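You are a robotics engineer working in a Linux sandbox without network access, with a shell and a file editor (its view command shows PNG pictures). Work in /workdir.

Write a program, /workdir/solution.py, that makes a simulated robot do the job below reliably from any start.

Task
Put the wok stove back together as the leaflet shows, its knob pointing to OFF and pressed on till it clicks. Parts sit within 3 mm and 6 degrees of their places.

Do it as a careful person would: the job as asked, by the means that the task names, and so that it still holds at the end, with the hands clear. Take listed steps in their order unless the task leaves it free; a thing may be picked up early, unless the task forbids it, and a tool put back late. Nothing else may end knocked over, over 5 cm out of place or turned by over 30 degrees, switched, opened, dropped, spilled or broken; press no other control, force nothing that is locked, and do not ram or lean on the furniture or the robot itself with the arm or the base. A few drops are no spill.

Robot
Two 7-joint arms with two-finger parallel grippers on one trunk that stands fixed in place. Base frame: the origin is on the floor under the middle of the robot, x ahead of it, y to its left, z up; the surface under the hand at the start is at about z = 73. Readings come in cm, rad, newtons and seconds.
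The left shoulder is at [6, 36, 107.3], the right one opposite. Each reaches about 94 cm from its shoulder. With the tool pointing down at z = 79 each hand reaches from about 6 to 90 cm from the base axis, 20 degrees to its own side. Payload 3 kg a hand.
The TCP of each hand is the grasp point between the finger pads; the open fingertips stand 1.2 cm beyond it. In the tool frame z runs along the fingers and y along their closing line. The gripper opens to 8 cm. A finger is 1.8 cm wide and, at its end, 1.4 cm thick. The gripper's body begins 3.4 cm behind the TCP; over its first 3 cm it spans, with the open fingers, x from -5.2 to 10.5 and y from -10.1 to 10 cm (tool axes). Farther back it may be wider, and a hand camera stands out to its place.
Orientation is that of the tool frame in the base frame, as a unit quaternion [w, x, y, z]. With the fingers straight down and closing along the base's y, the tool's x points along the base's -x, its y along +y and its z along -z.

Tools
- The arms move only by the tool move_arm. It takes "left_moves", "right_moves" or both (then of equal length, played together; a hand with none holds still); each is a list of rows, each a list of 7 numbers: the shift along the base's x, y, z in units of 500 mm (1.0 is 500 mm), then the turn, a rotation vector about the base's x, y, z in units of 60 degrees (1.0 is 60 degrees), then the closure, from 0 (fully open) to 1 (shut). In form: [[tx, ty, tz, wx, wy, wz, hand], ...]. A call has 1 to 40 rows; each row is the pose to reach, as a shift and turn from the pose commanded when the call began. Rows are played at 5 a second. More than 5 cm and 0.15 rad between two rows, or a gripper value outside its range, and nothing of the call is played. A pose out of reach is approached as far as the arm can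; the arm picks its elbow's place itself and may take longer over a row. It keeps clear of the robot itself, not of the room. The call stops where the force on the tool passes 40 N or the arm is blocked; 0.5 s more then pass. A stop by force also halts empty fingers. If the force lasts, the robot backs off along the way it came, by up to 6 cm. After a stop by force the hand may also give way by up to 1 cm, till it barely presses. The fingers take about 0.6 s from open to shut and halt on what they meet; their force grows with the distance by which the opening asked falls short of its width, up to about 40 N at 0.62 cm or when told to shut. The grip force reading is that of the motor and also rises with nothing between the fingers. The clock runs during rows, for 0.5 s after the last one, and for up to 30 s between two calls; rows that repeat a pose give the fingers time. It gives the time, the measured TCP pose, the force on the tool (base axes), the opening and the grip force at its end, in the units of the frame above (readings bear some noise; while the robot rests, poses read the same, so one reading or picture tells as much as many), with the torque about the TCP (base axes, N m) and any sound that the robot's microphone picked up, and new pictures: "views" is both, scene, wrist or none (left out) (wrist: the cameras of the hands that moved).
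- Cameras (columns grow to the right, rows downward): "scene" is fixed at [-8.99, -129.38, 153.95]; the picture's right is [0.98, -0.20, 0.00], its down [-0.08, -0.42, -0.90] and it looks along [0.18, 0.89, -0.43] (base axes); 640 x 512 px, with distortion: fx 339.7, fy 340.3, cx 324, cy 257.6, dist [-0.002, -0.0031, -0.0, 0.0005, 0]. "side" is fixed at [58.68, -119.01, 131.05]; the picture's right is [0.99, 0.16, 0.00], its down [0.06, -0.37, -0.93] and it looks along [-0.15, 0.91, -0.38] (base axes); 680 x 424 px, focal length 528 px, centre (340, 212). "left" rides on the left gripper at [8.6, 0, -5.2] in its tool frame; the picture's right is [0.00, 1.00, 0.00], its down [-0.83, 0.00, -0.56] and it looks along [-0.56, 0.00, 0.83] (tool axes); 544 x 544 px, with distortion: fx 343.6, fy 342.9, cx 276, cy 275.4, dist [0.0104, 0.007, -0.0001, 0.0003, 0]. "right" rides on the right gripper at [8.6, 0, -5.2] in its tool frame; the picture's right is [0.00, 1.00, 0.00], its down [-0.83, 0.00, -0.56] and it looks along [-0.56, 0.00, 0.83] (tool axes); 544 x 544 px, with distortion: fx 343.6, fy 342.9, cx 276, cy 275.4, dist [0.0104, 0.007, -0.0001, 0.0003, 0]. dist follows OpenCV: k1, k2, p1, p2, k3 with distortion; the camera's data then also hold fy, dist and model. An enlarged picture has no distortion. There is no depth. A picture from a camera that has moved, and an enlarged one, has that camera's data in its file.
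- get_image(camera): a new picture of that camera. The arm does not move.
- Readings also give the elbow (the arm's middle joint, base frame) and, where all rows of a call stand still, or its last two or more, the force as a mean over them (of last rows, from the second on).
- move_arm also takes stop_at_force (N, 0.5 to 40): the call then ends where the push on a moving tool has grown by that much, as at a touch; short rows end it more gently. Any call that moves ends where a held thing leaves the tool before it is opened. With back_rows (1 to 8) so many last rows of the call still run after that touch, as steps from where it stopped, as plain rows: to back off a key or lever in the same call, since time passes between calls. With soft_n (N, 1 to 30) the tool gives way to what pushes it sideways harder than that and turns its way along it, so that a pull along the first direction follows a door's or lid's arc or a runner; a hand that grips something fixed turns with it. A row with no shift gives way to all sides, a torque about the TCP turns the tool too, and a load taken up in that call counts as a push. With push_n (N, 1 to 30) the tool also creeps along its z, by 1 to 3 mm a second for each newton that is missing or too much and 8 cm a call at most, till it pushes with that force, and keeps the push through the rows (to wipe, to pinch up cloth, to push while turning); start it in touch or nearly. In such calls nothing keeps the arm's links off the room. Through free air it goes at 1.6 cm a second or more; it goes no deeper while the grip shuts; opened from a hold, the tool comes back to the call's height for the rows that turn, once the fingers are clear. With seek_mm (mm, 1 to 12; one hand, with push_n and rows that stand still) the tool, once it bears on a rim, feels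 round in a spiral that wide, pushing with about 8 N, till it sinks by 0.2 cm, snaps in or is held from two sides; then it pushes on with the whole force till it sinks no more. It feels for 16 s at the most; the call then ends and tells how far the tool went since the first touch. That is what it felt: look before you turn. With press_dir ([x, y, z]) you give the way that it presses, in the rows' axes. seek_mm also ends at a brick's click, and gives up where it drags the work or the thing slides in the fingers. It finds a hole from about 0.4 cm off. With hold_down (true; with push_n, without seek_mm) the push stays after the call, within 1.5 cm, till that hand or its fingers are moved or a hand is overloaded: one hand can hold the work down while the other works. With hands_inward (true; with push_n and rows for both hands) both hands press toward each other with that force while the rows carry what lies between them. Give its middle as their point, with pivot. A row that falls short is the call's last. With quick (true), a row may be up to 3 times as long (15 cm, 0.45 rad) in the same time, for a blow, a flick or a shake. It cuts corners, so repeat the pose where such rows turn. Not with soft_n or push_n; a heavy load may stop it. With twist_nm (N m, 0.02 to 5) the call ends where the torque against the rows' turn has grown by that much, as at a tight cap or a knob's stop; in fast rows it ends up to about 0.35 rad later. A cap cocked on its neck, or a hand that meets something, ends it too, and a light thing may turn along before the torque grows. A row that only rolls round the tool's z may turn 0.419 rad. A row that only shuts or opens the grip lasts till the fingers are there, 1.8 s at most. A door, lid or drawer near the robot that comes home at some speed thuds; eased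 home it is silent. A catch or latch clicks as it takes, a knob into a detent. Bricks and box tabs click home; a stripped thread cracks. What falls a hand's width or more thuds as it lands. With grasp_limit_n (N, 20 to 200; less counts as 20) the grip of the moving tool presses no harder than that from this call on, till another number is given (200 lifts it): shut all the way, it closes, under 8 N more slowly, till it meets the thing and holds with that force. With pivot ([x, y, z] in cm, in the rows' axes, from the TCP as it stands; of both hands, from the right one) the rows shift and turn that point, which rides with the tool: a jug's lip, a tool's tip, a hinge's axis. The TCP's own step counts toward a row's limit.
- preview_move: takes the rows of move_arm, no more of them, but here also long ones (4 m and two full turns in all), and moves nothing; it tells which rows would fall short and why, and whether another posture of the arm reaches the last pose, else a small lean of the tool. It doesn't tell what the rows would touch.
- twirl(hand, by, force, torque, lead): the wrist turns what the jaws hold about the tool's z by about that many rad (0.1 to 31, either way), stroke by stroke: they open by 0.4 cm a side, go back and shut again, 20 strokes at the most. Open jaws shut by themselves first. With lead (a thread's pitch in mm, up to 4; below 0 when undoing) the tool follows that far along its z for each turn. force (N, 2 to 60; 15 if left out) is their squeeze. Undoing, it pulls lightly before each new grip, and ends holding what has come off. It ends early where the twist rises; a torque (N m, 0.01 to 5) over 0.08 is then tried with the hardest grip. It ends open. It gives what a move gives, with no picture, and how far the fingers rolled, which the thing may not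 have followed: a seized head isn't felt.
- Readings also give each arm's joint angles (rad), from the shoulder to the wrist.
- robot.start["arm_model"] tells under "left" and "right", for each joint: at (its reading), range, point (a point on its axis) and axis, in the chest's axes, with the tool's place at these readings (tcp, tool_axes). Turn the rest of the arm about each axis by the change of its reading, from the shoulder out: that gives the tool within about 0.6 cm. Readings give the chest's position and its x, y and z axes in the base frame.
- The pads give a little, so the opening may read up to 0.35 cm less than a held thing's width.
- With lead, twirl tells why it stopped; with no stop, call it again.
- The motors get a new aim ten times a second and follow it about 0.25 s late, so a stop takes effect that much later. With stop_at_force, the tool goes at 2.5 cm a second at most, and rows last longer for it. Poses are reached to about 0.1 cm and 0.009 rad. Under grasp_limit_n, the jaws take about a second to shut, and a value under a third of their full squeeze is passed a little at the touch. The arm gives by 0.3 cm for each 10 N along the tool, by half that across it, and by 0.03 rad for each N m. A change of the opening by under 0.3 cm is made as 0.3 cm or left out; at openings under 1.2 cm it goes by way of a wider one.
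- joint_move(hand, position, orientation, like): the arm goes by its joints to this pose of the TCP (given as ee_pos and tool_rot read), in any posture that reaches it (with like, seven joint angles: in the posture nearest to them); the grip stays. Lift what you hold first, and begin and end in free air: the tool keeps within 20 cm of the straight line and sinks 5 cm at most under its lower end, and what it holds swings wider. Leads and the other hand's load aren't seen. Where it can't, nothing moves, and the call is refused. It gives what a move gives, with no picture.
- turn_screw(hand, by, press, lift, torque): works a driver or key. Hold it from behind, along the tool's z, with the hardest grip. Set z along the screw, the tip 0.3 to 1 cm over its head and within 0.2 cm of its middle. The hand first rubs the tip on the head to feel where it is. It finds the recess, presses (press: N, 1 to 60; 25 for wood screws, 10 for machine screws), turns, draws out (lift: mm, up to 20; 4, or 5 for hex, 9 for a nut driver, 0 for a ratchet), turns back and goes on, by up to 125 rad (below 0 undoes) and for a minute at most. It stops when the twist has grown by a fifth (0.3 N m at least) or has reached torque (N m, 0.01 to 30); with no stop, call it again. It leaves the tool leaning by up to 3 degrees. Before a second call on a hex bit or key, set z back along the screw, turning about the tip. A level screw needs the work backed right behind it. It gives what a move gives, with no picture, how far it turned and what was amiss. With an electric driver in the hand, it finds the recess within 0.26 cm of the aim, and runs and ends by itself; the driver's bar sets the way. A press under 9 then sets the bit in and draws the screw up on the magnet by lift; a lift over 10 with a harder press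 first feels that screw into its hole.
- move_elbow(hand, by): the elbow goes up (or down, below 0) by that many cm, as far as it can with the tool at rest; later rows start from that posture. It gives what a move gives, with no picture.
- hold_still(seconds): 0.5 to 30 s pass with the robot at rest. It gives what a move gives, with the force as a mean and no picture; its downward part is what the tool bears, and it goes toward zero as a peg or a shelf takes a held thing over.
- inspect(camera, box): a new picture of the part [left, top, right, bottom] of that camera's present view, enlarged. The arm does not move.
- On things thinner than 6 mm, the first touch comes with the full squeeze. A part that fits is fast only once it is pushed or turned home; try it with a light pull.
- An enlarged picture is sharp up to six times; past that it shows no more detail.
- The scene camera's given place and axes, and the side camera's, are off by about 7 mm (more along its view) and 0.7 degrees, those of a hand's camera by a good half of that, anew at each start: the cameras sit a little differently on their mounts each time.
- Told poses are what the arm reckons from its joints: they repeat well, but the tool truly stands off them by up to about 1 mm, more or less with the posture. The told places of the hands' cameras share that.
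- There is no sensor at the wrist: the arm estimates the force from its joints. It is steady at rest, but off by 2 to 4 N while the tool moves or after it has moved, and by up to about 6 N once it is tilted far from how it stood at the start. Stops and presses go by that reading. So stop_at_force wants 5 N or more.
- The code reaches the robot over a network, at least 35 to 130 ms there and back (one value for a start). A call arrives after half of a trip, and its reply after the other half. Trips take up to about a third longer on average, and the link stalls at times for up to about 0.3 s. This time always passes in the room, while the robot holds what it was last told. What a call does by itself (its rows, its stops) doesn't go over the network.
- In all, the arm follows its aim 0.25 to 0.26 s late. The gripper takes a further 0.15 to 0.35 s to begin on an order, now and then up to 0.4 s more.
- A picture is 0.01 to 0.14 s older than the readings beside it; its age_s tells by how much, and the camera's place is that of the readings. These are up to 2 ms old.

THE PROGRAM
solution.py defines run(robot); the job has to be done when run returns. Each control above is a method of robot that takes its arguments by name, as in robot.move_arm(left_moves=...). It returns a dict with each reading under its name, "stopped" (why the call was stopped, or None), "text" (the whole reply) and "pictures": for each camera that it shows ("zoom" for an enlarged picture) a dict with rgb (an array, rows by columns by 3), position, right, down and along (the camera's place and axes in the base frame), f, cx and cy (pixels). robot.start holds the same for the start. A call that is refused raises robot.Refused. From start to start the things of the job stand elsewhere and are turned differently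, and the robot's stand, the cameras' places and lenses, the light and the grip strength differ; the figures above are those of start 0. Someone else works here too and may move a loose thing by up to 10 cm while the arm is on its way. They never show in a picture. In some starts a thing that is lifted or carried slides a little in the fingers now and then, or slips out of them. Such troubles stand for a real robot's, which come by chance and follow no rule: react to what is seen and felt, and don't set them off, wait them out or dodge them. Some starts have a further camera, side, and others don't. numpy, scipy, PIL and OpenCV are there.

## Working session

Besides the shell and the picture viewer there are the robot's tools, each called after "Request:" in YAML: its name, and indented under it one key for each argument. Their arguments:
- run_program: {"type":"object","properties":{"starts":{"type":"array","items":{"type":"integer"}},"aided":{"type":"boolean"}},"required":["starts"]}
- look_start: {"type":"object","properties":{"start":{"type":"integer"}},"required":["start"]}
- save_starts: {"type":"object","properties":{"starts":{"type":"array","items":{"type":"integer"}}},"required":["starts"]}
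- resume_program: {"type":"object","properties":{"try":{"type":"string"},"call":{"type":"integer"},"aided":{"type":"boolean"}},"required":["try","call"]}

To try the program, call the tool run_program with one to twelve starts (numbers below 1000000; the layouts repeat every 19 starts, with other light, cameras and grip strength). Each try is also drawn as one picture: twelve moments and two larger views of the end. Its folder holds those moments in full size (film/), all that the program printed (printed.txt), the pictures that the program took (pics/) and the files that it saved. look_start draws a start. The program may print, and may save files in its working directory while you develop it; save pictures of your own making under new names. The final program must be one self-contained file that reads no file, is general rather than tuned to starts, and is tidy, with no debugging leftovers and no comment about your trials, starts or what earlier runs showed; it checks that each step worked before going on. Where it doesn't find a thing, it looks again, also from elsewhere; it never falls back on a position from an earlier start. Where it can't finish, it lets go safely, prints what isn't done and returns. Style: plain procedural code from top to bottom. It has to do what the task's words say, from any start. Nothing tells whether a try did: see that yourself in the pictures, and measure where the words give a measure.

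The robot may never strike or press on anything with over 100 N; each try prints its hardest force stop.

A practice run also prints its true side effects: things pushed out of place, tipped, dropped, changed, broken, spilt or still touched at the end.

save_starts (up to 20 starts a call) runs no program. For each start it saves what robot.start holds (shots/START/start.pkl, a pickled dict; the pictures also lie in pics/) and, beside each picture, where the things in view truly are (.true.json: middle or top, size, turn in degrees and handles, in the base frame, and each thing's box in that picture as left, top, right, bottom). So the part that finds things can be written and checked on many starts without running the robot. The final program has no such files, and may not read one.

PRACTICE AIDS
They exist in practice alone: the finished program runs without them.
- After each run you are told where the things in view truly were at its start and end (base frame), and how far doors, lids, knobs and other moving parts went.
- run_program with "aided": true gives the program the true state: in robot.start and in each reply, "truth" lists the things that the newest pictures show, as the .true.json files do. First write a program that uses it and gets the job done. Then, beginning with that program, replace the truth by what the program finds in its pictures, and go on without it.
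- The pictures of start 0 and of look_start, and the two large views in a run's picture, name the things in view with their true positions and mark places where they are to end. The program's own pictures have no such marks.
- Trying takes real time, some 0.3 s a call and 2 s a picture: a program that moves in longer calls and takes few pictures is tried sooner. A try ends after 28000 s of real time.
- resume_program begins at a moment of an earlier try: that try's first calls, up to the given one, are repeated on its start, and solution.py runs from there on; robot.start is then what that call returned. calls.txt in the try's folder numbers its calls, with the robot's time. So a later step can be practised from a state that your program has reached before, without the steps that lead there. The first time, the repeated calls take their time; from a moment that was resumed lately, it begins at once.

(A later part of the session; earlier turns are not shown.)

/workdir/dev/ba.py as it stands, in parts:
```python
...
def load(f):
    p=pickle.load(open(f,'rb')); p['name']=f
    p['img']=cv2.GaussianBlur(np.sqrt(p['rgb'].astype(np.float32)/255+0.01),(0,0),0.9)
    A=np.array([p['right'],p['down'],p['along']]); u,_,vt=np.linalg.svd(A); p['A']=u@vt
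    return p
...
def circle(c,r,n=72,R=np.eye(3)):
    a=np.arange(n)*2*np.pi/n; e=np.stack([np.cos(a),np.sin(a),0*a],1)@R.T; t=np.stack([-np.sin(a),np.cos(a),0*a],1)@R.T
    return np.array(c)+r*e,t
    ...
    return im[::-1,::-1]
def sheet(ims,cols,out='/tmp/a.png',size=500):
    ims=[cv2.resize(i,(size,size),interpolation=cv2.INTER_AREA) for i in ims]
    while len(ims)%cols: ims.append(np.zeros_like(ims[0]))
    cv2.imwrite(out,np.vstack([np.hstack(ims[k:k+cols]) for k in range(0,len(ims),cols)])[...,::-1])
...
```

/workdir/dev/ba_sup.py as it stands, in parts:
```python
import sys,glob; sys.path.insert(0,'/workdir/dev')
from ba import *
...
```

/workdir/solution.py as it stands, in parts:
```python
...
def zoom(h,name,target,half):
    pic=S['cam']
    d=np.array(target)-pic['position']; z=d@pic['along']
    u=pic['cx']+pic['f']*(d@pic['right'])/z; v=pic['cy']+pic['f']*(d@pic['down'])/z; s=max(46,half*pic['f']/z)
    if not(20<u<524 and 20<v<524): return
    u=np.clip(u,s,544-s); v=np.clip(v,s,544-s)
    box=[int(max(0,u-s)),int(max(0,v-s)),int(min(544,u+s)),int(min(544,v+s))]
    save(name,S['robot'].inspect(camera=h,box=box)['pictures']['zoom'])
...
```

```bash
cd /workdir
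mkdir -p dev/src; cat > dev/src/a_geometry.py <<'EOF'
"""Puts the wok stove back together in the leaflet's order.

Lengths are in cm and poses are 4 x 4 matrices in the base frame. Each thing has a model of
solids and edges. The edges are fitted to the hand cameras' pictures to tell where the thing
is; the solids tell what hides it and what a hand would run into.
"""
from types import SimpleNamespace

import cv2
import numpy as np
from scipy.optimize import least_squares
from scipy.spatial.transform import Rotation

HANDS = ("left", "right")
UP = np.array([0.0, 0.0, 1.0])


# ---------------------------------------------------------------- poses

def shift(x, y, z):
    pose = np.eye(4)
    pose[:3, 3] = x, y, z
    return pose


def spin(vector):
    pose = np.eye(4)
    pose[:3, :3] = cv2.Rodrigues(np.asarray(vector, float))[0]
    return pose


def turn(axis, degrees):
    return spin(np.radians(degrees) * np.eye(3)["xyz".index(axis)])


def spin_at(point, vector):
    return shift(*point) @ spin(vector) @ shift(*-np.asarray(point))


def rotation_of(pose):
    return Rotation.from_matrix(pose[:3, :3]).as_rotvec()


def inverse(pose):
    return np.linalg.inv(pose)


def carry(pose, points):
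    return np.asarray(points) @ pose[:3, :3].T + pose[:3, 3]


def unit(vectors):
    return vectors / (np.linalg.norm(vectors, axis=-1, keepdims=True) + 1e-12)


def dot(a, b):
    return (a * b).sum(-1)


def tilt_of(pose):
    return np.degrees(np.arccos(np.clip(pose[2, 2], -1, 1)))


def heading_of(vector):
    return np.degrees(np.arctan2(vector[1], vector[0]))


def wrap(degrees):
    return (degrees + 180) % 360 - 180


# ---------------------------------------------------------------- models

def outline_normals(corners):
    """Outward normal of each side of an anticlockwise polygon; side k begins at corner k."""
    sides = np.roll(corners, -1, 0) - corners
    return unit(sides[:, ::-1] * [1, -1])


def ring(r0, r1, z0, z1, inner=0.0, outer=0.0, foot=0.0):
    """A ring or disc about z, with chamfers inside and outside its top and round its foot.

    An edge sample holds its point, its direction and the normals of its two faces.
    """
    corners = [(r0, z0), (r1 - foot, z0), (r1, z0 + foot), (r1, z1 - outer),
               (r1 - outer, z1), (r0 + inner, z1), (r0, z1 - inner)]
    corners = np.array(list(dict.fromkeys(corners)), float)
    normals = outline_normals(corners)
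    edges = []
    for (r, z), a, b in zip(corners, np.roll(normals, 1, 0), normals):
        if r > 0:
            angle = np.linspace(0, 2 * np.pi, int(20 + 9 * r), endpoint=False)
            out = np.stack([np.cos(angle), np.sin(angle), 0 * angle], 1)
            edges.append(np.stack([r * out + z * UP, np.cross(UP, out),
                                   a[0] * out + a[1] * UP, b[0] * out + b[1] * UP], 1))
    edges = np.concatenate(edges)
    low, high = z0 + foot, z1 - max(inner, outer)
    rings = [(r0, r1 - foot, z0, high), (r0, r1, low, high), (r0 + inner, r1 - outer, low, z1)]
    return SimpleNamespace(edges=edges, rounding=np.zeros(len(edges)),
                           rings=list(dict.fromkeys(rings)), blocks=[])


def block(corners, half, pose=np.eye(4), spacing=0.25, rounding=0.0):
    """A convex anticlockwise outline in x and z, reaching `half` to either side in y."""
    corners = np.array(corners, float)
    points = np.insert(corners, 1, 0, axis=1)
    normals = np.insert(outline_normals(corners), 1, 0, axis=1)
    side = np.array([0.0, 1.0, 0.0])
    lines = []
    for k, point in enumerate(points):
        following = points[(k + 1) % len(points)]
        lines.append((point - half * side, point + half * side, normals[k - 1], normals[k]))
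        lines += [(point + half * s, following + half * s, normals[k], s) for s in (side, -side)]
    edges = []
    for a, b, first, second in lines:
        count = max(2, int(np.linalg.norm(b - a) / spacing))
        edges += [(a + (b - a) * (k + 0.5) / count, unit(b - a), first, second) for k in range(count)]
    edges = np.array(edges) @ pose[:3, :3].T
    edges[:, 0] += pose[:3, 3]
    faces = np.vstack([normals, side, -side]) @ pose[:3, :3].T
    offsets = np.append(dot(normals, points), [half, half]) + faces @ pose[:3, 3]
    return SimpleNamespace(edges=edges, rounding=np.full(len(edges), rounding),
                           rings=[], blocks=[(faces, offsets)])


def box(x0, x1, half, z0, z1, **options):
    return block([(x0, z0), (x1, z0), (x1, z1), (x0, z1)], half, **options)


def depth_outside(shape, points):
    """About how far each point lies outside the shape (below 0: inside)."""
    radius, z = np.hypot(points[:, 0], points[:, 1]), points[:, 2]
    gaps = [np.maximum.reduce([r0 - radius if r0 else z0 - z, radius - r1, z0 - z, z - z1])
            for r0, r1, z0, z1 in shape.rings]
    gaps += [(points @ faces.T - offsets).max(1) for faces, offsets in shape.blocks]
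    return np.min(gaps, 0)


def join(*pieces):
    """One shape of several, without the edges that lie buried in another piece."""
    edges, rounding = [], []
    for piece in pieces:
        beside = [piece.edges[:, 0] + 0.04 * piece.edges[:, k] - 0.04 * piece.edges[:, 5 - k] for k in (2, 3)]
        free = np.ones(len(piece.edges), bool)
        for other in pieces:
            if other is not piece:
                free &= (depth_outside(other, beside[0]) > 0) & (depth_outside(other, beside[1]) > 0)
        edges.append(piece.edges[free])
        rounding.append(piece.rounding[free])
    return SimpleNamespace(edges=np.concatenate(edges), rounding=np.concatenate(rounding),
                           rings=[r for piece in pieces for r in piece.rings],
                           blocks=[b for piece in pieces for b in piece.blocks])


def socket_at(pose):
    """Four walls round a slot for a support's foot."""
    options = dict(rounding=0.04, spacing=0.14)
    ends = [box(x - 0.2, x + 0.2, 0.95, 0, 1.8, pose=pose, **options) for x in (-1.15, 1.15)]
    sides = [box(-0.95, 0.95, 0.2, 0, 1.8, pose=pose @ shift(0, y, 0), **options) for y in (-0.75, 0.75)]
    return join(*ends, *sides)


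def spindle_at(pose):
    corners = [(-0.3, 0), (0.3, 0), (0.3, 1.4), (-0.3, 1.4)]
    return SimpleNamespace(edges=carry_edges(pose, ring(0, 0.3, 0, 1.4, outer=0.1).edges),
                           rounding=ring(0, 0.3, 0, 1.4, outer=0.1).rounding, rings=[],
                           blocks=block(np.array(corners) * [0.45, 0.98], 0.135, pose).blocks)


def carry_edges(pose, edges):
    edges = edges @ pose[:3, :3].T
    edges[:, 0] += pose[:3, 3]
    return edges


def fingers(opening):
    pieces = []
    for degrees in (90, -90):
        pose = turn("z", degrees) @ shift(opening / 2, 0, 0)
        pieces += [box(0, 1.45, 0.9, -0.7, 1.2, pose=pose, spacing=0.3),
                   block([(1.5, -2.3), (2.7, -2.3), (1.45, -0.55), (0.7, -0.7)], 1.0, pose, spacing=0.4),
                   box(1.0, 2.7, 1.05, -3.5, -2.3, pose=pose, spacing=0.5)]
    return join(*pieces)


# The stove's origin is on its top plate under the burner's middle; its knob is towards -x.
SOCKETS = [turn("z", degrees) @ shift(10.2, 0, 0) for degrees in (-45, 45, -135, 135)]
SPINDLE = shift(-13.0, 0, 0)
COLLAR = ring(2.04, 3.0, 0, 1.6, inner=0.17, outer=0.07)
FITTINGS = join(COLLAR, spindle_at(SPINDLE), *[socket_at(pose) for pose in SOCKETS])
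CASING = box(-15.7, 12.1, 12.9, -6.0, -0.02, spacing=0.7, rounding=0.2)
STOVE = join(FITTINGS, CASING)
STOVE_HEIGHT = 7.0
BOARD_HEIGHT = 1.2
BOARD = box(-17, 17, 40, -BOARD_HEIGHT, 0, spacing=0.8, rounding=0.3)
TABLE = box(-100, 100, 100, -5, 0, spacing=200)
HOLDER = box(-1.45, 1.45, 1.05, 0, 1.8, spacing=0.5)

# The hand without its fingers, in the tool frame: body, box at its back, camera, wrist.
PALM = join(block([(-3.1, -11), (3.1, -11), (2.1, -3.4), (-2.1, -3.4)], 10.2, spacing=0.7),
            box(-5.2, -3.0, 1.75, -8.2, -4.4, spacing=0.7),
            block([(7.5, -6.3), (9.1, -8.3), (11.1, -6.9), (9.7, -4.8)], 1.6, spacing=0.5),
            ring(0, 4.5, -25, -11))

# A part's origin is under its middle (a support's: under its foot, with its arm towards -x).
#   seat: its height on the stove; entry: how far above that it first meets what guides it
#   wall: where the fingers pinch it, off its middle; width: what they close on
#   tips: heights for the fingertips, best first; slack: how far the fingers open to let go
PARTS = {
    "drip pan": SimpleNamespace(
        shape=join(ring(3.1, 7.7, 0, 0.35, inner=0.12), ring(7.7, 8.2, 0, 1.7, outer=0.05)),
        seat=0.0, entry=1.6, wall=7.92, width=0.56, tips=(0.6, 0.85), slack=0.8),
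    "burner base": SimpleNamespace(
        shape=join(ring(0, 1.95, 0, 1.5, foot=0.2), ring(0, 5.2, 1.5, 2.3, outer=0.05),
                   ring(0, 3.53, 2.3, 2.88, outer=0.15), ring(0, 1.1, 2.88, 4.7, outer=0.15)),
        seat=0.1, entry=1.5, wall=0.0, width=2.2, tips=(3.08, 3.4), slack=1.0),
    "flame ring": SimpleNamespace(
        shape=ring(3.6, 5.2, 0, 1.4, inner=0.09, outer=0.06),
        seat=2.4, entry=0.6, wall=4.34, width=1.7, tips=(0.66,), slack=0.6),
    "ring cap": SimpleNamespace(
        shape=join(ring(3.1, 3.5, 0, 0.7, foot=0.06), ring(3.1, 5.4, 0.7, 1.4, outer=0.06)),
        seat=3.1, entry=0.7, wall=4.19, width=2.42, tips=(0.4, 0.7), slack=0.34),
    "burner crown": SimpleNamespace(
        shape=ring(1.15, 2.05, 0, 2.6, inner=0.125, outer=0.06, foot=0.06),
        seat=2.98, entry=1.82, wall=0.0, width=4.1, tips=(1.66,), slack=0.8),
    "centre cap": SimpleNamespace(
        shape=join(ring(0, 1.08, 0, 0.7, foot=0.15), ring(0, 2.35, 0.7, 1.6, outer=0.2)),
        seat=4.88, entry=0.7, wall=0.0, width=4.7, tips=(0.4, 0.75), slack=0.8),
    "wok support": SimpleNamespace(
        shape=join(box(-0.9, 0.9, 0.5, 0, 1.87, spacing=0.14, rounding=0.06),
                   block([(-0.9, 1.87), (1.6, 1.87), (1.6, 9.0), (0.65, 9.2), (-0.9, 8.6)], 0.5, rounding=0.06),
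                   block([(-4.0, 6.7), (-0.9, 6.3), (-0.9, 8.6), (-4.0, 7.4)], 0.5, rounding=0.06)),
        seat=0.0, entry=1.8, wall=0.0, width=1.0, tips=(5.8, 6.6), slack=1.0),
    "gas knob": SimpleNamespace(
        shape=ring(0, 1.9, 0, 2.4, outer=0.2),
        seat=0.0, entry=1.4, wall=0.0, width=3.8, tips=(0.7, 1.2), slack=0.8),
}
EOF
cat > dev/src/b_vision.py <<'EOF'


# ---------------------------------------------------------------- pictures

def thing(shape, pose, margin=0.0):
    return SimpleNamespace(shape=shape, pose=pose, margin=margin)


def told_camera(picture):
    pose = shift(*picture["position"])
    axes = np.transpose([picture["right"], picture["down"], picture["along"]])
    pose[:3, :3] = Rotation.from_matrix(axes).as_matrix()
    return pose


def make_view(picture, camera, in_front):
    """A picture made ready for finding edges; `in_front` lists what may hide them."""
    image = cv2.GaussianBlur(np.sqrt(picture["rgb"].astype(np.float32) / 255 + 0.01), (0, 0), 0.9)
    dx, dy = (cv2.Sobel(image, cv2.CV_32F, *order, scale=1 / 8) for order in ((1, 0), (0, 1)))
    xx, yy, xy = dot(dx, dx), dot(dy, dy), dot(dx, dy)
    grain = max(float(np.sqrt(np.percentile(xx + yy, 35))), 0.0012)
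    xx, yy, xy = (cv2.GaussianBlur(a, (0, 0), 1.3) for a in (xx, yy, xy))
    slant = np.dstack([xx - yy, 2 * xy]) / (xx + yy + (2.5 * grain + 0.008) ** 2)[..., None]
    return SimpleNamespace(rgb=picture["rgb"], image=image, slant=slant, grain=grain, camera=camera,
                           to_camera=inverse(camera), f=picture["f"], in_front=in_front,
                           centre=np.array([picture["cx"], picture["cy"]]) - 0.5)


def project(view, points):
    local = carry(view.to_camera, points)
    return view.centre + view.f * local[..., :2] / np.maximum(local[..., 2:], 1e-3)


def in_picture(view, pixels, border=4):
    return ((pixels > border) & (pixels < np.array(view.image.shape[1::-1]) - border)).all(-1)


def sample(image, pixels):
    pixels = pixels.astype(np.float32)
    return cv2.remap(image, pixels[..., 0], pixels[..., 1], cv2.INTER_LINEAR)


def hidden_by(other, points, eye):
    """Which lines of sight from the points to the eye pass through the other thing."""
    to_local = inverse(other.pose)
    start = carry(to_local, points)
    ray = carry(to_local, eye) - start + 1e-9
    grow = other.margin - 0.02
    hidden = np.zeros(len(points), bool)
    closest = -dot(start[:, :2], ray[:, :2]) / dot(ray[:, :2], ray[:, :2])
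    for r0, r1, z0, z1 in other.shape.rings:
        ends = np.sort((np.array([[z0 - grow], [z1 + grow]]) - start[:, 2]) / ray[:, 2], 0).clip(0, 1)
        along = np.vstack([ends, closest.clip(*ends)])
        radius = np.hypot(start[:, 0] + along * ray[:, 0], start[:, 1] + along * ray[:, 1])
        hidden |= (ends[1] > ends[0]) & (radius[2] < r1 + grow) & (radius.max(0) > r0 - grow)
    for faces, offsets in other.shape.blocks:
        rate = ray @ faces.T
        along = (offsets + grow - start @ faces.T) / rate
        hidden |= np.where(rate < 0, along, 0).max(1) < np.where(rate > 0, along, 1).min(1)
    return hidden


def visible_edges(view, shape, pose, others):
    """Points and directions of the edges in sight, and the directions across them."""
    edges = carry_edges(pose, shape.edges)
    eye = view.camera[:3, 3]
    facing = dot(edges[:, 2:], unit(eye - edges[:, :1])) > 0.03
    keep = np.flatnonzero(facing.any(1) & in_picture(view, project(view, edges[:, 0])))
    for other in [thing(shape, pose), *view.in_front, *others]:
        keep = keep[~hidden_by(other, edges[keep, 0], eye)]
    points, along, first, second = edges[keep].transpose(1, 0, 2)
    across = unit(np.cross(along, eye - points))
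    corner = (first + second) / (1 + dot(first, second))[:, None]
    outline = across * np.sign(dot(across, corner))[:, None]
    surface = np.where(facing[keep].all(1)[:, None], unit(corner), outline)
    return points + shape.rounding[keep, None] * (surface - corner), along, across


def edge_offsets(view, points, along, across, reach):
    """How far across each model edge the picture's edge lies, and how clear it is (0 to 1)."""
    pixel = carry(view.to_camera, points)[:, 2] / view.f
    at = project(view, points)
    step = project(view, points + pixel[:, None] * across) - at
    slide = unit(project(view, points + pixel[:, None] * along) - at)
    width = np.maximum(reach / pixel, 1.0)[:, None]
    steps = np.arange(-int(2.2 * width.max()) - 3, int(2.2 * width.max()) + 4)
    line = at[:, None] + steps[:, None] * step[:, None]
    profile = sum(sample(view.image, line + a * slide[:, None]) for a in (-2, 0, 2)) / 3
    slope = np.linalg.norm(profile[:, 2:] - profile[:, :-2], axis=2) / 2
    before, here, after, steps = slope[:, :-2], slope[:, 1:-1], slope[:, 2:], steps[2:-2]
    peak = (here >= before) & (here > after) & in_picture(view, line[:, 2:-2], 3)
    strength = np.maximum(here - 1.3 * view.grain, 0) * peak
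    best = (np.sqrt(strength) * np.exp(-0.5 * (steps / width) ** 2)).argmax(1)
    before, here, after, strength = (a[np.arange(len(best)), best] for a in (before, here, after, strength))
    fraction = 0.5 * (before - after) / np.minimum(before - 2 * here + after, -1e-6)
    return (steps[best] + fraction.clip(-1, 1)) * pixel, np.minimum(strength / (2 * view.grain + 0.006), 1), pixel


COARSE = (0.3, 0.2, 0.14, 0.1, 0.07, 0.05, 0.03)
FINE = (0.1, 0.07, 0.05, 0.03, 0.02)


def fit(views, shape, pose, others=(), reaches=COARSE, stiff=(0, 0, 0, 0, 0, 0)):
    """Moves a model on to the pictures' edges. Gives its pose and the share of edges that match.

    `stiff` weighs against shifts along, then turns about, the base's x, y and z.
    """
    first = pose
    for k, reach in enumerate(reaches):
        if k % 2 == 0:
            local = [[a @ pose[:3, :3] for a in (points - pose[:3, 3], along)]
                     for points, along, _ in (visible_edges(view, shape, pose, others) for view in views)]
        found = []
        for view, (points, along) in zip(views, local):
            if len(points):
                points, along = carry(pose, points), along @ pose[:3, :3].T
                across = unit(np.cross(along, view.camera[:3, 3] - points))
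                found.append((points, across, *edge_offsets(view, points, along, across, reach)))
        if sum(len(f[0]) for f in found) < 25:
            return pose, 0.0
        points, across, offsets, clear, pixel = (np.concatenate(a) for a in zip(*found))
        middle = points.mean(0)
        slopes = np.hstack([across, np.cross(points - middle, across)])
        so_far = pose @ inverse(first)
        moved = np.append(middle - carry(inverse(so_far), middle), rotation_of(so_far))
        damping = np.array([0.05, 0.05, 0.05, 0.4, 0.4, 0.4])
        change = np.zeros(6)
        for spread in (1.5, 0.8, 0.5, 0.5):
            weight = clear / (1 + ((offsets - slopes @ change) / (spread * np.maximum(reach, pixel))) ** 2) ** 2
            weighted = slopes.T * weight
            change = np.linalg.solve(weighted @ slopes + np.diag(damping + stiff), weighted @ offsets - stiff * moved)
        pose = shift(*change[:3]) @ spin_at(middle, change[3:]) @ pose
    misfit = (offsets - slopes @ change) / np.hypot(0.015, 0.7 * pixel)
    return pose, float(np.mean(clear * np.exp(-0.5 * misfit ** 2)))


def sweep(view, shape, pose, half, others=(), samples=90):
    """Slides a model over a level square. Gives the best match and the pose there."""
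    points, along, _ = visible_edges(view, shape, pose, others)
    if len(points) < 30:
        return 0.0, pose
    chosen = np.linspace(0, len(points) - 1, min(samples, len(points))).astype(int)
    points, along = points[chosen], along[chosen]
    line = unit(project(view, points + 0.01 * along) - project(view, points))
    slant = np.stack([line[:, 1] ** 2 - line[:, 0] ** 2, -2 * line[:, 0] * line[:, 1]], 1).astype(np.float32)
    count = int(np.ceil(half * view.f / np.linalg.norm(pose[:3, 3] - view.camera[:3, 3]) / 2.5))
    steps = np.linspace(-half, half, 2 * min(count, 20) + 1)
    grid = np.stack(np.meshgrid(steps, steps, 0), -1).reshape(-1, 3)
    x, y, z = (np.float32(a)[:, None] + np.float32(b) for a, b in
               zip(view.to_camera[:3, :3] @ grid.T, carry(view.to_camera, points).T))
    found = cv2.remap(view.slant, x / z * view.f + np.float32(view.centre[0]),
                      y / z * view.f + np.float32(view.centre[1]), cv2.INTER_LINEAR)
    match = found.reshape(len(grid), -1) @ slant.ravel() / len(points)
    return float(match.max()), shift(*grid[match.argmax()]) @ pose
EOF
cat > dev/build.py <<'EOF'
import sys,glob
src=''.join(open(f).read() for f in sorted(glob.glob('/workdir/dev/src/*.py')))
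open('/workdir/dev/sol.py','w').write(src)
for a in sys.argv[1:]: src+='\n\n'+open('/workdir/dev/%s.py'%a).read()
open('/workdir/solution.py','w').write(src)
EOF
cat > dev/util.py <<'EOF'
import sys,pickle,json,glob,time; sys.path.insert(0,'/workdir/dev')
import numpy as np, cv2
from sol import *
import sol
np.set_printoptions(precision=2,suppress=True,linewidth=150)
def undist(p):
    if 'dist' not in p: return p
    K=np.array([[p['f'],0,p['cx']-.5],[0,p.get('fy',p['f']),p['cy']-.5],[0,0,1]]); K2=K.copy(); K2[1,1]=p['f']
    q={k:v for k,v in p.items() if k not in('dist','fy')}; q['rgb']=cv2.undistort(p['rgb'],K,np.array(p['dist']),None,K2); return q
MOUNT=shift(8.6,0,-5.2); MOUNT[:3,:3]=np.array([[0,1,0],[-0.8266,0,-0.5628],[-0.5628,0,0.8266]]).T
def mkview(p,err=np.eye(4),opening=8):
    c=told_camera(p); return make_view(undist(p),c@err,[thing(fingers(opening),c@inverse(MOUNT),0.3)])
def calmat(f):
    p=pickle.load(open(f,'rb')); return shift(p['tx'],p['ty'],p['tz'])@spin([-p['rx'],-p['ry'],-p['rz']])
def draw(view,items,others=(),gain=1.4,scale=1):
    im=cv2.resize((255*(view.rgb/255.)**(1/gain)).astype(np.uint8),None,fx=scale,fy=scale,interpolation=cv2.INTER_CUBIC)
    for shape,pose in items:
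        for u in project(view,visible_edges(view,shape,pose,others)[0]):
            u=(u+.5)*scale-.5; cv2.circle(im,(int(u[0]*16),int(u[1]*16)),12,(0,255,0),-1,cv2.LINE_AA,4)
    return np.ascontiguousarray(im[::-1,::-1])
def sheet(ims,cols,out='/tmp/a.png',size=500,labels=None):
    ims=[cv2.resize(i,(size,size),interpolation=cv2.INTER_AREA) for i in ims]
    for i,l in zip(ims,labels or []): cv2.putText(i,l,(3,14),0,0.45,(255,255,0),1,cv2.LINE_AA)
    while len(ims)%cols: ims.append(np.zeros_like(ims[0]))
    cv2.imwrite(out,np.vstack([np.hstack(ims[k:k+cols]) for k in range(0,len(ims),cols)])[...,::-1])
EOF
python3 dev/build.py; cat > dev/t1.py <<'EOF'
from util import *
CR=calmat('/workdir/dev/stove0.pkl'); CL=calmat('/workdir/dev/stove0L.pkl')
L=lambda f: pickle.load(open('/workdir/runs/'+f+'.pkl','rb'))
rng=np.random.default_rng(0); ims=[]
for n,f,C,p in [('burner base','006_start0/burner_base',CR,(77.85,-22.47,74.1)),('flame ring','006_start0/flame_ring',CR,(77.85,-35.47,74.1)),('ring cap','006_start0/ring_cap',CR,(63.89,-35.5,74.1)),('burner crown','006_start0/burner_crown',CR,(67.7,-23.9,74.1)),('centre cap','006_start0/centre_cap',CR,(49.2,-16.9,73.2)),('gas knob','006_start0/gas_knob',CR,(46.95,-31.5,72.9)),('drip pan','007_start0/drip_pan',CL,(78.05,34.6,74.2)),('wok support','007_start0/support',CL,(59.75,33.9,74.2))]:
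    for k in range(3):
        v=mkview(L(f+'_%d'%k),C); out=[]
        for j in range(3):
            T=shift(*(np.array(p)+rng.normal(0,0.15,3)))@(turn('y',-13) if n=='centre cap' else np.eye(4))@spin(rng.normal(0,0.03,3))
            t=time.time(); T,s=fit([v],PARTS[n].shape,T); T,s=fit([v],PARTS[n].shape,T,reaches=FINE); t=time.time()-t
            out.append('%s t%.1f s%.2f'%(T[:3,3],tilt_of(T),s))
        print(n,k,' | '.join(out),'%.2fs'%t,'%.4f'%v.grain)
    ims.append(draw(v,[(PARTS[n].shape,T)]))
sheet(ims,4,size=400)
EOF
cd dev; python3 t1.py
```

```text
burner base 0 [ 77.87 -22.48  74.1 ] t0.1 s0.81 | [ 77.87 -22.48  74.1 ] t0.1 s0.81 | [ 77.87 -22.48  74.1 ] t0.1 s0.81 0.03s 0.0021
burner base 1 [ 77.85 -22.48  74.13] t0.2 s0.77 | [ 77.85 -22.48  74.13] t0.2 s0.77 | [ 77.85 -22.48  74.13] t0.2 s0.77 0.03s 0.0022
burner base 2 [ 77.88 -22.45  74.11] t0.1 s0.82 | [ 77.88 -22.45  74.11] t0.1 s0.83 | [ 77.88 -22.45  74.1 ] t0.1 s0.82 0.03s 0.0021
flame ring 0 [ 77.88 -35.47  74.12] t0.1 s0.77 | [ 77.88 -35.47  74.12] t0.1 s0.77 | [ 77.87 -35.47  74.12] t0.1 s0.77 0.02s 0.0022
flame ring 1 [ 77.84 -35.47  74.09] t0.1 s0.73 | [ 77.84 -35.48  74.09] t0.2 s0.72 | [ 77.84 -35.47  74.09] t0.1 s0.72 0.02s 0.0025
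flame ring 2 [ 77.86 -35.49  74.12] t0.2 s0.77 | [ 77.86 -35.49  74.12] t0.2 s0.78 | [ 77.86 -35.49  74.12] t0.2 s0.77 0.02s 0.0022
ring cap 0 [ 63.9  -35.52  74.1 ] t0.2 s0.81 | [ 63.9  -35.52  74.1 ] t0.2 s0.81 | [ 63.9  -35.52  74.09] t0.2 s0.81 0.02s 0.0018
ring cap 1 [ 63.87 -35.5   74.09] t0.2 s0.82 | [ 63.87 -35.49  74.09] t0.2 s0.81 | [ 63.87 -35.5   74.09] t0.2 s0.82 0.02s 0.0020
ring cap 2 [ 63.89 -35.49  74.13] t0.2 s0.81 | [ 63.89 -35.5   74.11] t0.2 s0.80 | [ 63.9  -35.5   74.11] t0.2 s0.81 0.02s 0.0018
burner crown 0 [ 67.75 -23.88  74.11] t0.0 s0.87 | [ 67.75 -23.88  74.11] t0.0 s0.88 | [ 67.75 -23.88  74.11] t0.0 s0.88 0.02s 0.0019
burner crown 1 [ 67.73 -23.88  74.16] t0.2 s0.83 | [ 67.73 -23.88  74.16] t0.2 s0.85 | [ 67.73 -23.88  74.16] t0.2 s0.85 0.02s 0.0019
burner crown 2 [ 67.75 -23.88  74.12] t0.1 s0.91 | [ 67.75 -23.88  74.12] t0.1 s0.92 | [ 67.75 -23.88  74.12] t0.1 s0.92 0.02s 0.0019
centre cap 0 [ 49.25 -16.88  73.26] t22.2 s0.51 | [ 49.2  -16.87  73.14] t13.2 s0.83 | [ 49.19 -16.87  73.14] t13.3 s0.84 0.02s 0.0018
centre cap 1 [ 49.19 -16.86  73.11] t13.2 s0.92 | [ 49.2  -16.85  73.1 ] t13.2 s0.89 | [ 49.29 -16.79  73.06] t17.0 s0.41 0.02s 0.0019
centre cap 2 [ 49.18 -16.86  73.14] t13.2 s0.81 | [ 49.02 -16.73  73.35] t19.1 s0.48 | [ 49.18 -16.87  73.14] t13.2 s0.81 0.01s 0.0018
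gas knob 0 [ 47.03 -31.49  72.88] t0.7 s0.89 | [ 47.03 -31.49  72.88] t0.7 s0.89 | [ 46.89 -31.49  73.44] t12.5 s0.52 0.01s 0.0017
gas knob 1 [ 46.97 -31.46  72.88] t0.4 s0.86 | [ 46.97 -31.46  72.88] t0.4 s0.86 | [ 46.97 -31.46  72.88] t0.4 s0.86 0.02s 0.0017
gas knob 2 [ 47.01 -31.53  72.86] t0.6 s0.87 | [ 46.86 -31.38  72.99] t6.5 s0.38 | [ 47.01 -31.53  72.86] t0.6 s0.89 0.01s 0.0018
drip pan 0 [78.06 34.61 74.15] t0.2 s0.63 | [78.07 34.61 74.14] t0.3 s0.63 | [78.07 34.61 74.14] t0.3 s0.64 0.03s 0.0021
drip pan 1 [78.08 34.57 74.17] t0.1 s0.69 | [78.38 34.4  73.43] t3.3 s0.42 | [78.08 34.58 74.17] t0.0 s0.67 0.03s 0.0025
drip pan 2 [78.33 35.   73.66] t1.7 s0.41 | [78.1  34.62 74.15] t0.1 s0.58 | [78.1  34.62 74.15] t0.1 s0.59 0.03s 0.0020
wok support 0 [58.86 33.75 74.83] t3.2 s0.71 | [59.41 33.73 73.88] t1.3 s0.72 | [60.06 33.71 74.57] t3.3 s0.79 0.02s 0.0021
wok support 1 [60.35 33.25 74.12] t5.4 s0.62 | [59.   34.6  74.47] t4.8 s0.50 | [59.74 33.91 74.21] t0.2 s0.54 0.02s 0.0022
wok support 2 [59.72 34.34 74.15] t3.9 s0.54 | [59.72 34.34 74.15] t3.9 s0.54 | [59.72 34.34 74.15] t3.9 s0.54 0.02s 0.0020
```

View /tmp/a.png

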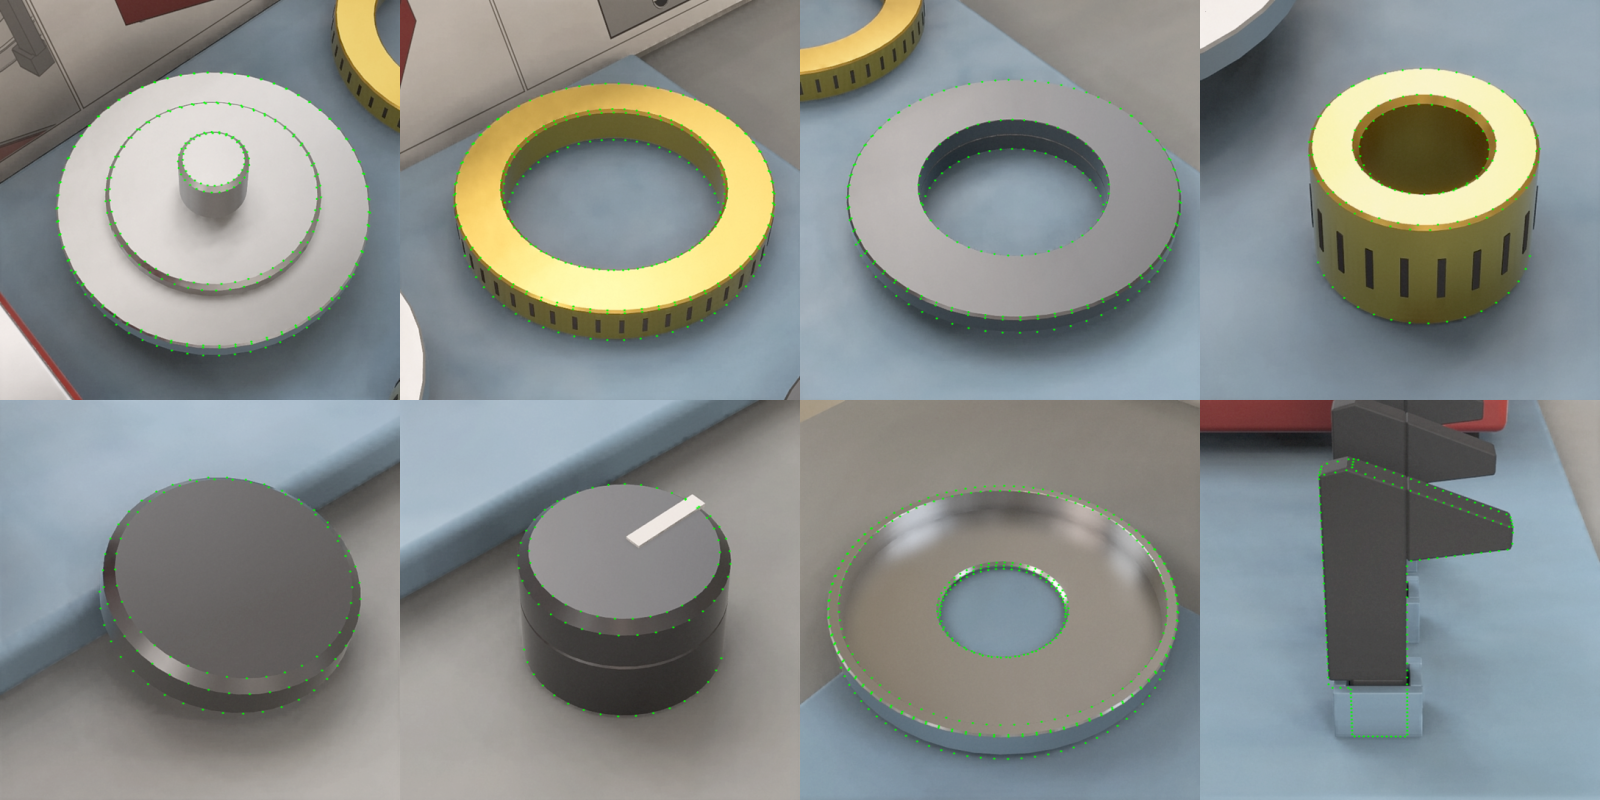

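```bash
cd /workdir; cat > dev/src/c_search.py <<'EOF'


def best_of(results):
    return max(results, key=lambda result: result[1])


def polish(views, shape, pose, others=(), spread=0.15, lean=3.0, tries=8, stiff=(0, 0, 0, 0, 0, 0)):
    """Fits from several nearby first guesses, as chamfers put look-alike edges side by side."""
    chance = np.random.default_rng(0)
    best = fit(views, shape, pose, others, FINE, stiff)
    middle = carry(pose, shape.edges[:, 0].mean(0))
    sight = unit(middle - views[-1].camera[:3, 3])
    free = np.array(stiff) == 0
    for k in range(tries):
        nudge = (0.4 * chance.normal(0, spread, 3) + 2 * chance.normal(0, spread) * sight) * free[:3]
        twist = np.radians(chance.normal(0, lean, 3)) * free[3:]
        twist -= (twist @ pose[:3, 2]) * pose[:3, 2]
        guess = shift(*nudge) @ spin_at(middle, twist) @ (best[0] if k > tries / 2 else pose)
        best = best_of([best, fit(views, shape, guess, others, FINE if k % 2 else COARSE, stiff)])
    return best_of([best, fit(views, shape, best[0], others, FINE[2:], stiff)])


def leanings(shape):
    """The ways in which a round part may lean, as turns about its middle."""
    radius, height = shape.edges[:, 0, 0].max(), shape.edges[:, 0, 2].max()
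    angles = (7, 14) if radius > 7 else (9, 18) if radius > 4 else (13, 26, 38)
    turns = [np.eye(4)]
    for k, degrees in enumerate(angles):
        for angle in np.linspace(0, 2 * np.pi, 12 if k else 8, endpoint=False):
            turns.append(spin_at(UP * height / 2, np.radians(degrees) * np.array([np.cos(angle), np.sin(angle), 0])))
    return turns


def scan(view, shape, level, heading=0.0, others=()):
    """The best match of an upright model in each square of the worktop that the picture shows."""
    found = []
    for x in np.arange(24.0, 105, 8):
        for y in np.arange(-72.0, 73, 8):
            pose = shift(x, y, level(x, y)) @ turn("z", heading)
            if in_picture(view, project(view, pose[:3, 3]), -10):
                found.append(sweep(view, shape, pose, 4.1, others, 60))
    return sorted(found, key=lambda match: -match[0])


def settle(view, shape, pose, others, half=1.6):
    """The best fit of a round part near an upright first guess, however it leans."""
    swept = [sweep(view, shape, pose @ leaning, half, others) for leaning in leanings(shape)]
    swept = sorted(swept[1:], key=lambda match: -match[0])[:3] + swept[:1]
    return best_of([fit([view], shape, guess, others) for _, guess in swept])


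def find_stove(view, level):
    found = []
    for _, collar in scan(view, COLLAR, lambda x, y: level)[:4]:
        swept = [sweep(view, STOVE, collar @ turn("z", degrees), 0.6, samples=250) for degrees in range(0, 360, 3)]
        for _, guess in sorted(swept, key=lambda match: -match[0])[:4]:
            found.append(fit([view], STOVE, guess, reaches=(0.5, 0.4) + COARSE, stiff=(0, 0, 0, 300, 300, 0)))
    return best_of(found + [(None, 0.0)])
EOF
python3 dev/build.py; cat > dev/t2.py <<'EOF'
from util import *
def truth(s):
    d=json.load(open('/workdir/shots/%d/pics/000_scene.true.json'%s)); return d['things']
for s in map(int,sys.argv[1:]):
    st=pickle.load(open('/workdir/shots/%d/start.pkl'%s,'rb')); T=truth(s)
    C=np.array([t['centre'] for t in T if t['name']=='wok stove'][0])+[1.2,0,2.6]
    stove=thing(STOVE,shift(*C))
    def level(x,y): return 74.2 if abs(x-C[0]+1.8)<17 and abs(y-C[1])<40 else 73
    for h in HANDS:
        v=mkview(st['pictures'][h]); t0=time.time()
        P,sc=find_stove(v,81.2); line='%d %s g%.4f stove %.2f %s %.1f (%.1fs)'%(s,h[0],v.grain,sc,P[:3,3]-C,heading_of(P[:3,0]),time.time()-t0)
        for n,part in PARTS.items():
            if n=='wok support': continue
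            tt=[t for t in T if t['name']==n][0]; c=np.array(tt['centre']); hh=tt['size'][2]
            vis=len(visible_edges(v,part.shape,shift(*(c-[0,0,hh/2])),[stove])[0])/max(1,len(part.shape.edges))
            if vis<0.25 : continue
            t0=time.time(); cands=scan(v,part.shape,lambda x,y:level(x,y)*.5+36.85,others=[stove])[:5]
            res=[settle(v,part.shape,p,[stove]) for _,p in cands]
            e=[np.linalg.norm((carry(p,[0,0,hh/2])-c)[:2]) for p,_ in res]
            good=[r[1] for r,d in zip(res,e) if d<1.5]; bad=[r[1] for r,d in zip(res,e) if d>=1.5]
            line+=' | %s %.2f/%.2f #%s'%(n.split()[0][:3]+n.split()[1][:2],max(good+[0]),max(bad+[0]),[i for i,d in enumerate(e) if d<1.5][:1])
        print(line,'%.1fs'%(time.time()-t0),flush=True)
EOF
cd dev; export OMP_NUM_THREADS=1 OPENBLAS_NUM_THREADS=1; (python3 t2.py 0 2 3 4 5 6 > /tmp/o1 &  python3 t2.py 10 12 13 15 16 18 > /tmp/o2; wait); cat /tmp/o1 /tmp/o2
```

```text
0 l g0.0021 stove 0.68 [ 0.45 -0.31 -0.59] 0.0 (3.1s) | dripa 0.68/0.64 #[0] 1.0s
0 r g0.0024 stove 0.25 [ 22.55 -26.25   0.36] 143.2 (3.2s) | burba 0.67/0.53 #[0] | flari 0.86/0.67 #[0] | rinca 0.75/0.60 #[3] | burcr 0.78/0.55 #[0] 0.5s
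2 l g0.0032 stove 0.69 [-0.43 -0.84  0.9 ] -0.1 (2.4s) | dripa 0.66/0.76 #[0] 0.9s
2 r g0.0031 stove 0.69 [-0.15  0.27  0.54] 0.0 (3.1s) | burba 0.65/0.55 #[0] | flari 0.81/0.64 #[0] | rinca 0.72/0.63 #[3] | burcr 0.81/0.75 #[0] | cenca 0.69/0.67 #[2] | gaskn 0.47/0.79 #[3] 0.6s
3 l g0.0030 stove 0.71 [0.13 0.11 0.33] 0.3 (2.8s) | dripa 0.68/0.79 #[2] | cenca 0.62/0.55 #[2] 0.5s
3 r g0.0029 stove 0.60 [-0.02 -0.16  0.21] 0.1 (2.9s) | burba 0.61/0.50 #[0] | flari 0.83/0.57 #[0] | rinca 0.69/0.63 #[3] | burcr 0.71/0.72 #[0] | cenca 0.61/0.53 #[2] | gaskn 0.64/0.73 #[2] 0.5s
4 l g0.0016 stove 0.75 [ 0.15 -0.1  -0.46] 0.3 (2.6s) | dripa 0.69/0.72 #[0] 0.8s
4 r g0.0031 stove 0.81 [ 0.42 -0.52 -0.72] -0.3 (2.9s) | burba 0.69/0.53 #[0] | flari 0.85/0.66 #[0] | rinca 0.81/0.61 #[2] | cenca 0.71/0.68 #[0] 0.6s
5 l g0.0021 stove 0.75 [ 0.44  0.35 -0.65] 0.3 (2.7s) | dripa 0.67/0.46 #[0] | cenca 0.75/0.50 #[0] 0.4s
5 r g0.0022 stove 0.69 [-0.49  0.37  0.12] -0.2 (2.8s) | burba 0.64/0.55 #[0] | flari 0.87/0.66 #[0] | rinca 0.77/0.63 #[2] | burcr 0.83/0.48 #[0] | cenca 0.66/0.54 #[2] | gaskn 0.69/0.70 #[1] 0.4s
6 l g0.0019 stove 0.77 [-0.51 -0.05  0.31] -0.2 (2.4s) | dripa 0.72/0.48 #[0] 0.6s
6 r g0.0045 stove 0.37 [ 31.41 -12.86  -0.8 ] -58.2 (2.9s) | burba 0.67/0.54 #[0] | flari 0.85/0.65 #[0] | rinca 0.78/0.64 #[4] | burcr 0.83/0.64 #[0] | cenca 0.61/0.55 #[1] | gaskn 0.73/0.56 #[1] 0.5s
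10 l g0.0035 stove 0.37 [-0.53  0.59 -0.75] 88.5 (3.3s) | dripa 0.68/0.78 #[2] 0.8s
10 r g0.0019 stove 0.77 [-0.22 -0.08 -0.62] -0.2 (3.2s) | burba 0.73/0.54 #[0] | flari 0.87/0.60 #[0] | rinca 0.77/0.68 #[0] | burcr 0.84/0.52 #[0] | cenca 0.69/0.60 #[0] | gaskn 0.72/0.63 #[2] 0.5s
12 l g0.0032 stove 0.74 [ 0.49 -0.07 -0.4 ] 0.0 (2.5s) | dripa 0.66/0.37 #[0] 0.7s
12 r g0.0036 stove 0.76 [0.33 0.72 0.41] 0.2 (2.6s) | burba 0.68/0.57 #[0] | flari 0.84/0.63 #[0] | rinca 0.76/0.63 #[3] | burcr 0.83/0.63 #[0] | cenca 0.76/0.58 #[2] | gaskn 0.69/0.68 #[2] 0.5s
13 l g0.0018 stove 0.71 [ 0.36 -0.35 -0.3 ] -0.3 (3.3s) | dripa 0.70/0.23 #[0] | cenca 0.73/0.50 #[0] 0.6s
13 r g0.0021 stove 0.76 [ 0.25 -0.04  0.02] -0.4 (2.8s) | burba 0.65/0.63 #[0] | flari 0.79/0.59 #[0] | rinca 0.00/0.62 #[] | burcr 0.78/0.45 #[0] | gaskn 0.68/0.66 #[1] 0.4s
15 l g0.0020 stove 0.76 [0.05 0.53 0.1 ] -0.1 (2.6s) | dripa 0.69/0.60 #[0] 0.8s
15 r g0.0029 stove 0.31 [ 21.16 -41.83   0.89] 36.6 (3.0s) | burba 0.66/0.68 #[2] | flari 0.80/0.58 #[0] | rinca 0.00/0.62 #[] | burcr 0.76/0.69 #[0] | gaskn 0.59/0.70 #[0] 0.5s
16 l g0.0023 stove 0.63 [ 0.51 -0.45  0.23] 0.5 (2.4s) | dripa 0.65/0.49 #[1] 0.6s
16 r g0.0019 stove 0.76 [-0.17  0.18  0.1 ] 0.4 (2.8s) | burba 0.67/0.55 #[1] | flari 0.91/0.64 #[0] | rinca 0.81/0.63 #[2] | burcr 0.84/0.85 #[0] | cenca 0.62/0.53 #[2] | gaskn 0.73/0.67 #[1] 0.5s
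18 l g0.0018 stove 0.29 [24.97 -5.1   1.5 ] 44.3 (2.4s) | dripa 0.71/0.00 #[2] 0.6s
18 r g0.0021 stove 0.84 [-0.01  0.25  0.63] -0.2 (2.7s) | burba 0.67/0.52 #[0] | flari 0.82/0.66 #[0] | rinca 0.79/0.59 #[1] | burcr 0.83/0.88 #[0] | cenca 0.57/0.64 #[1] | gaskn 0.58/0.64 #[1] 0.5s
```

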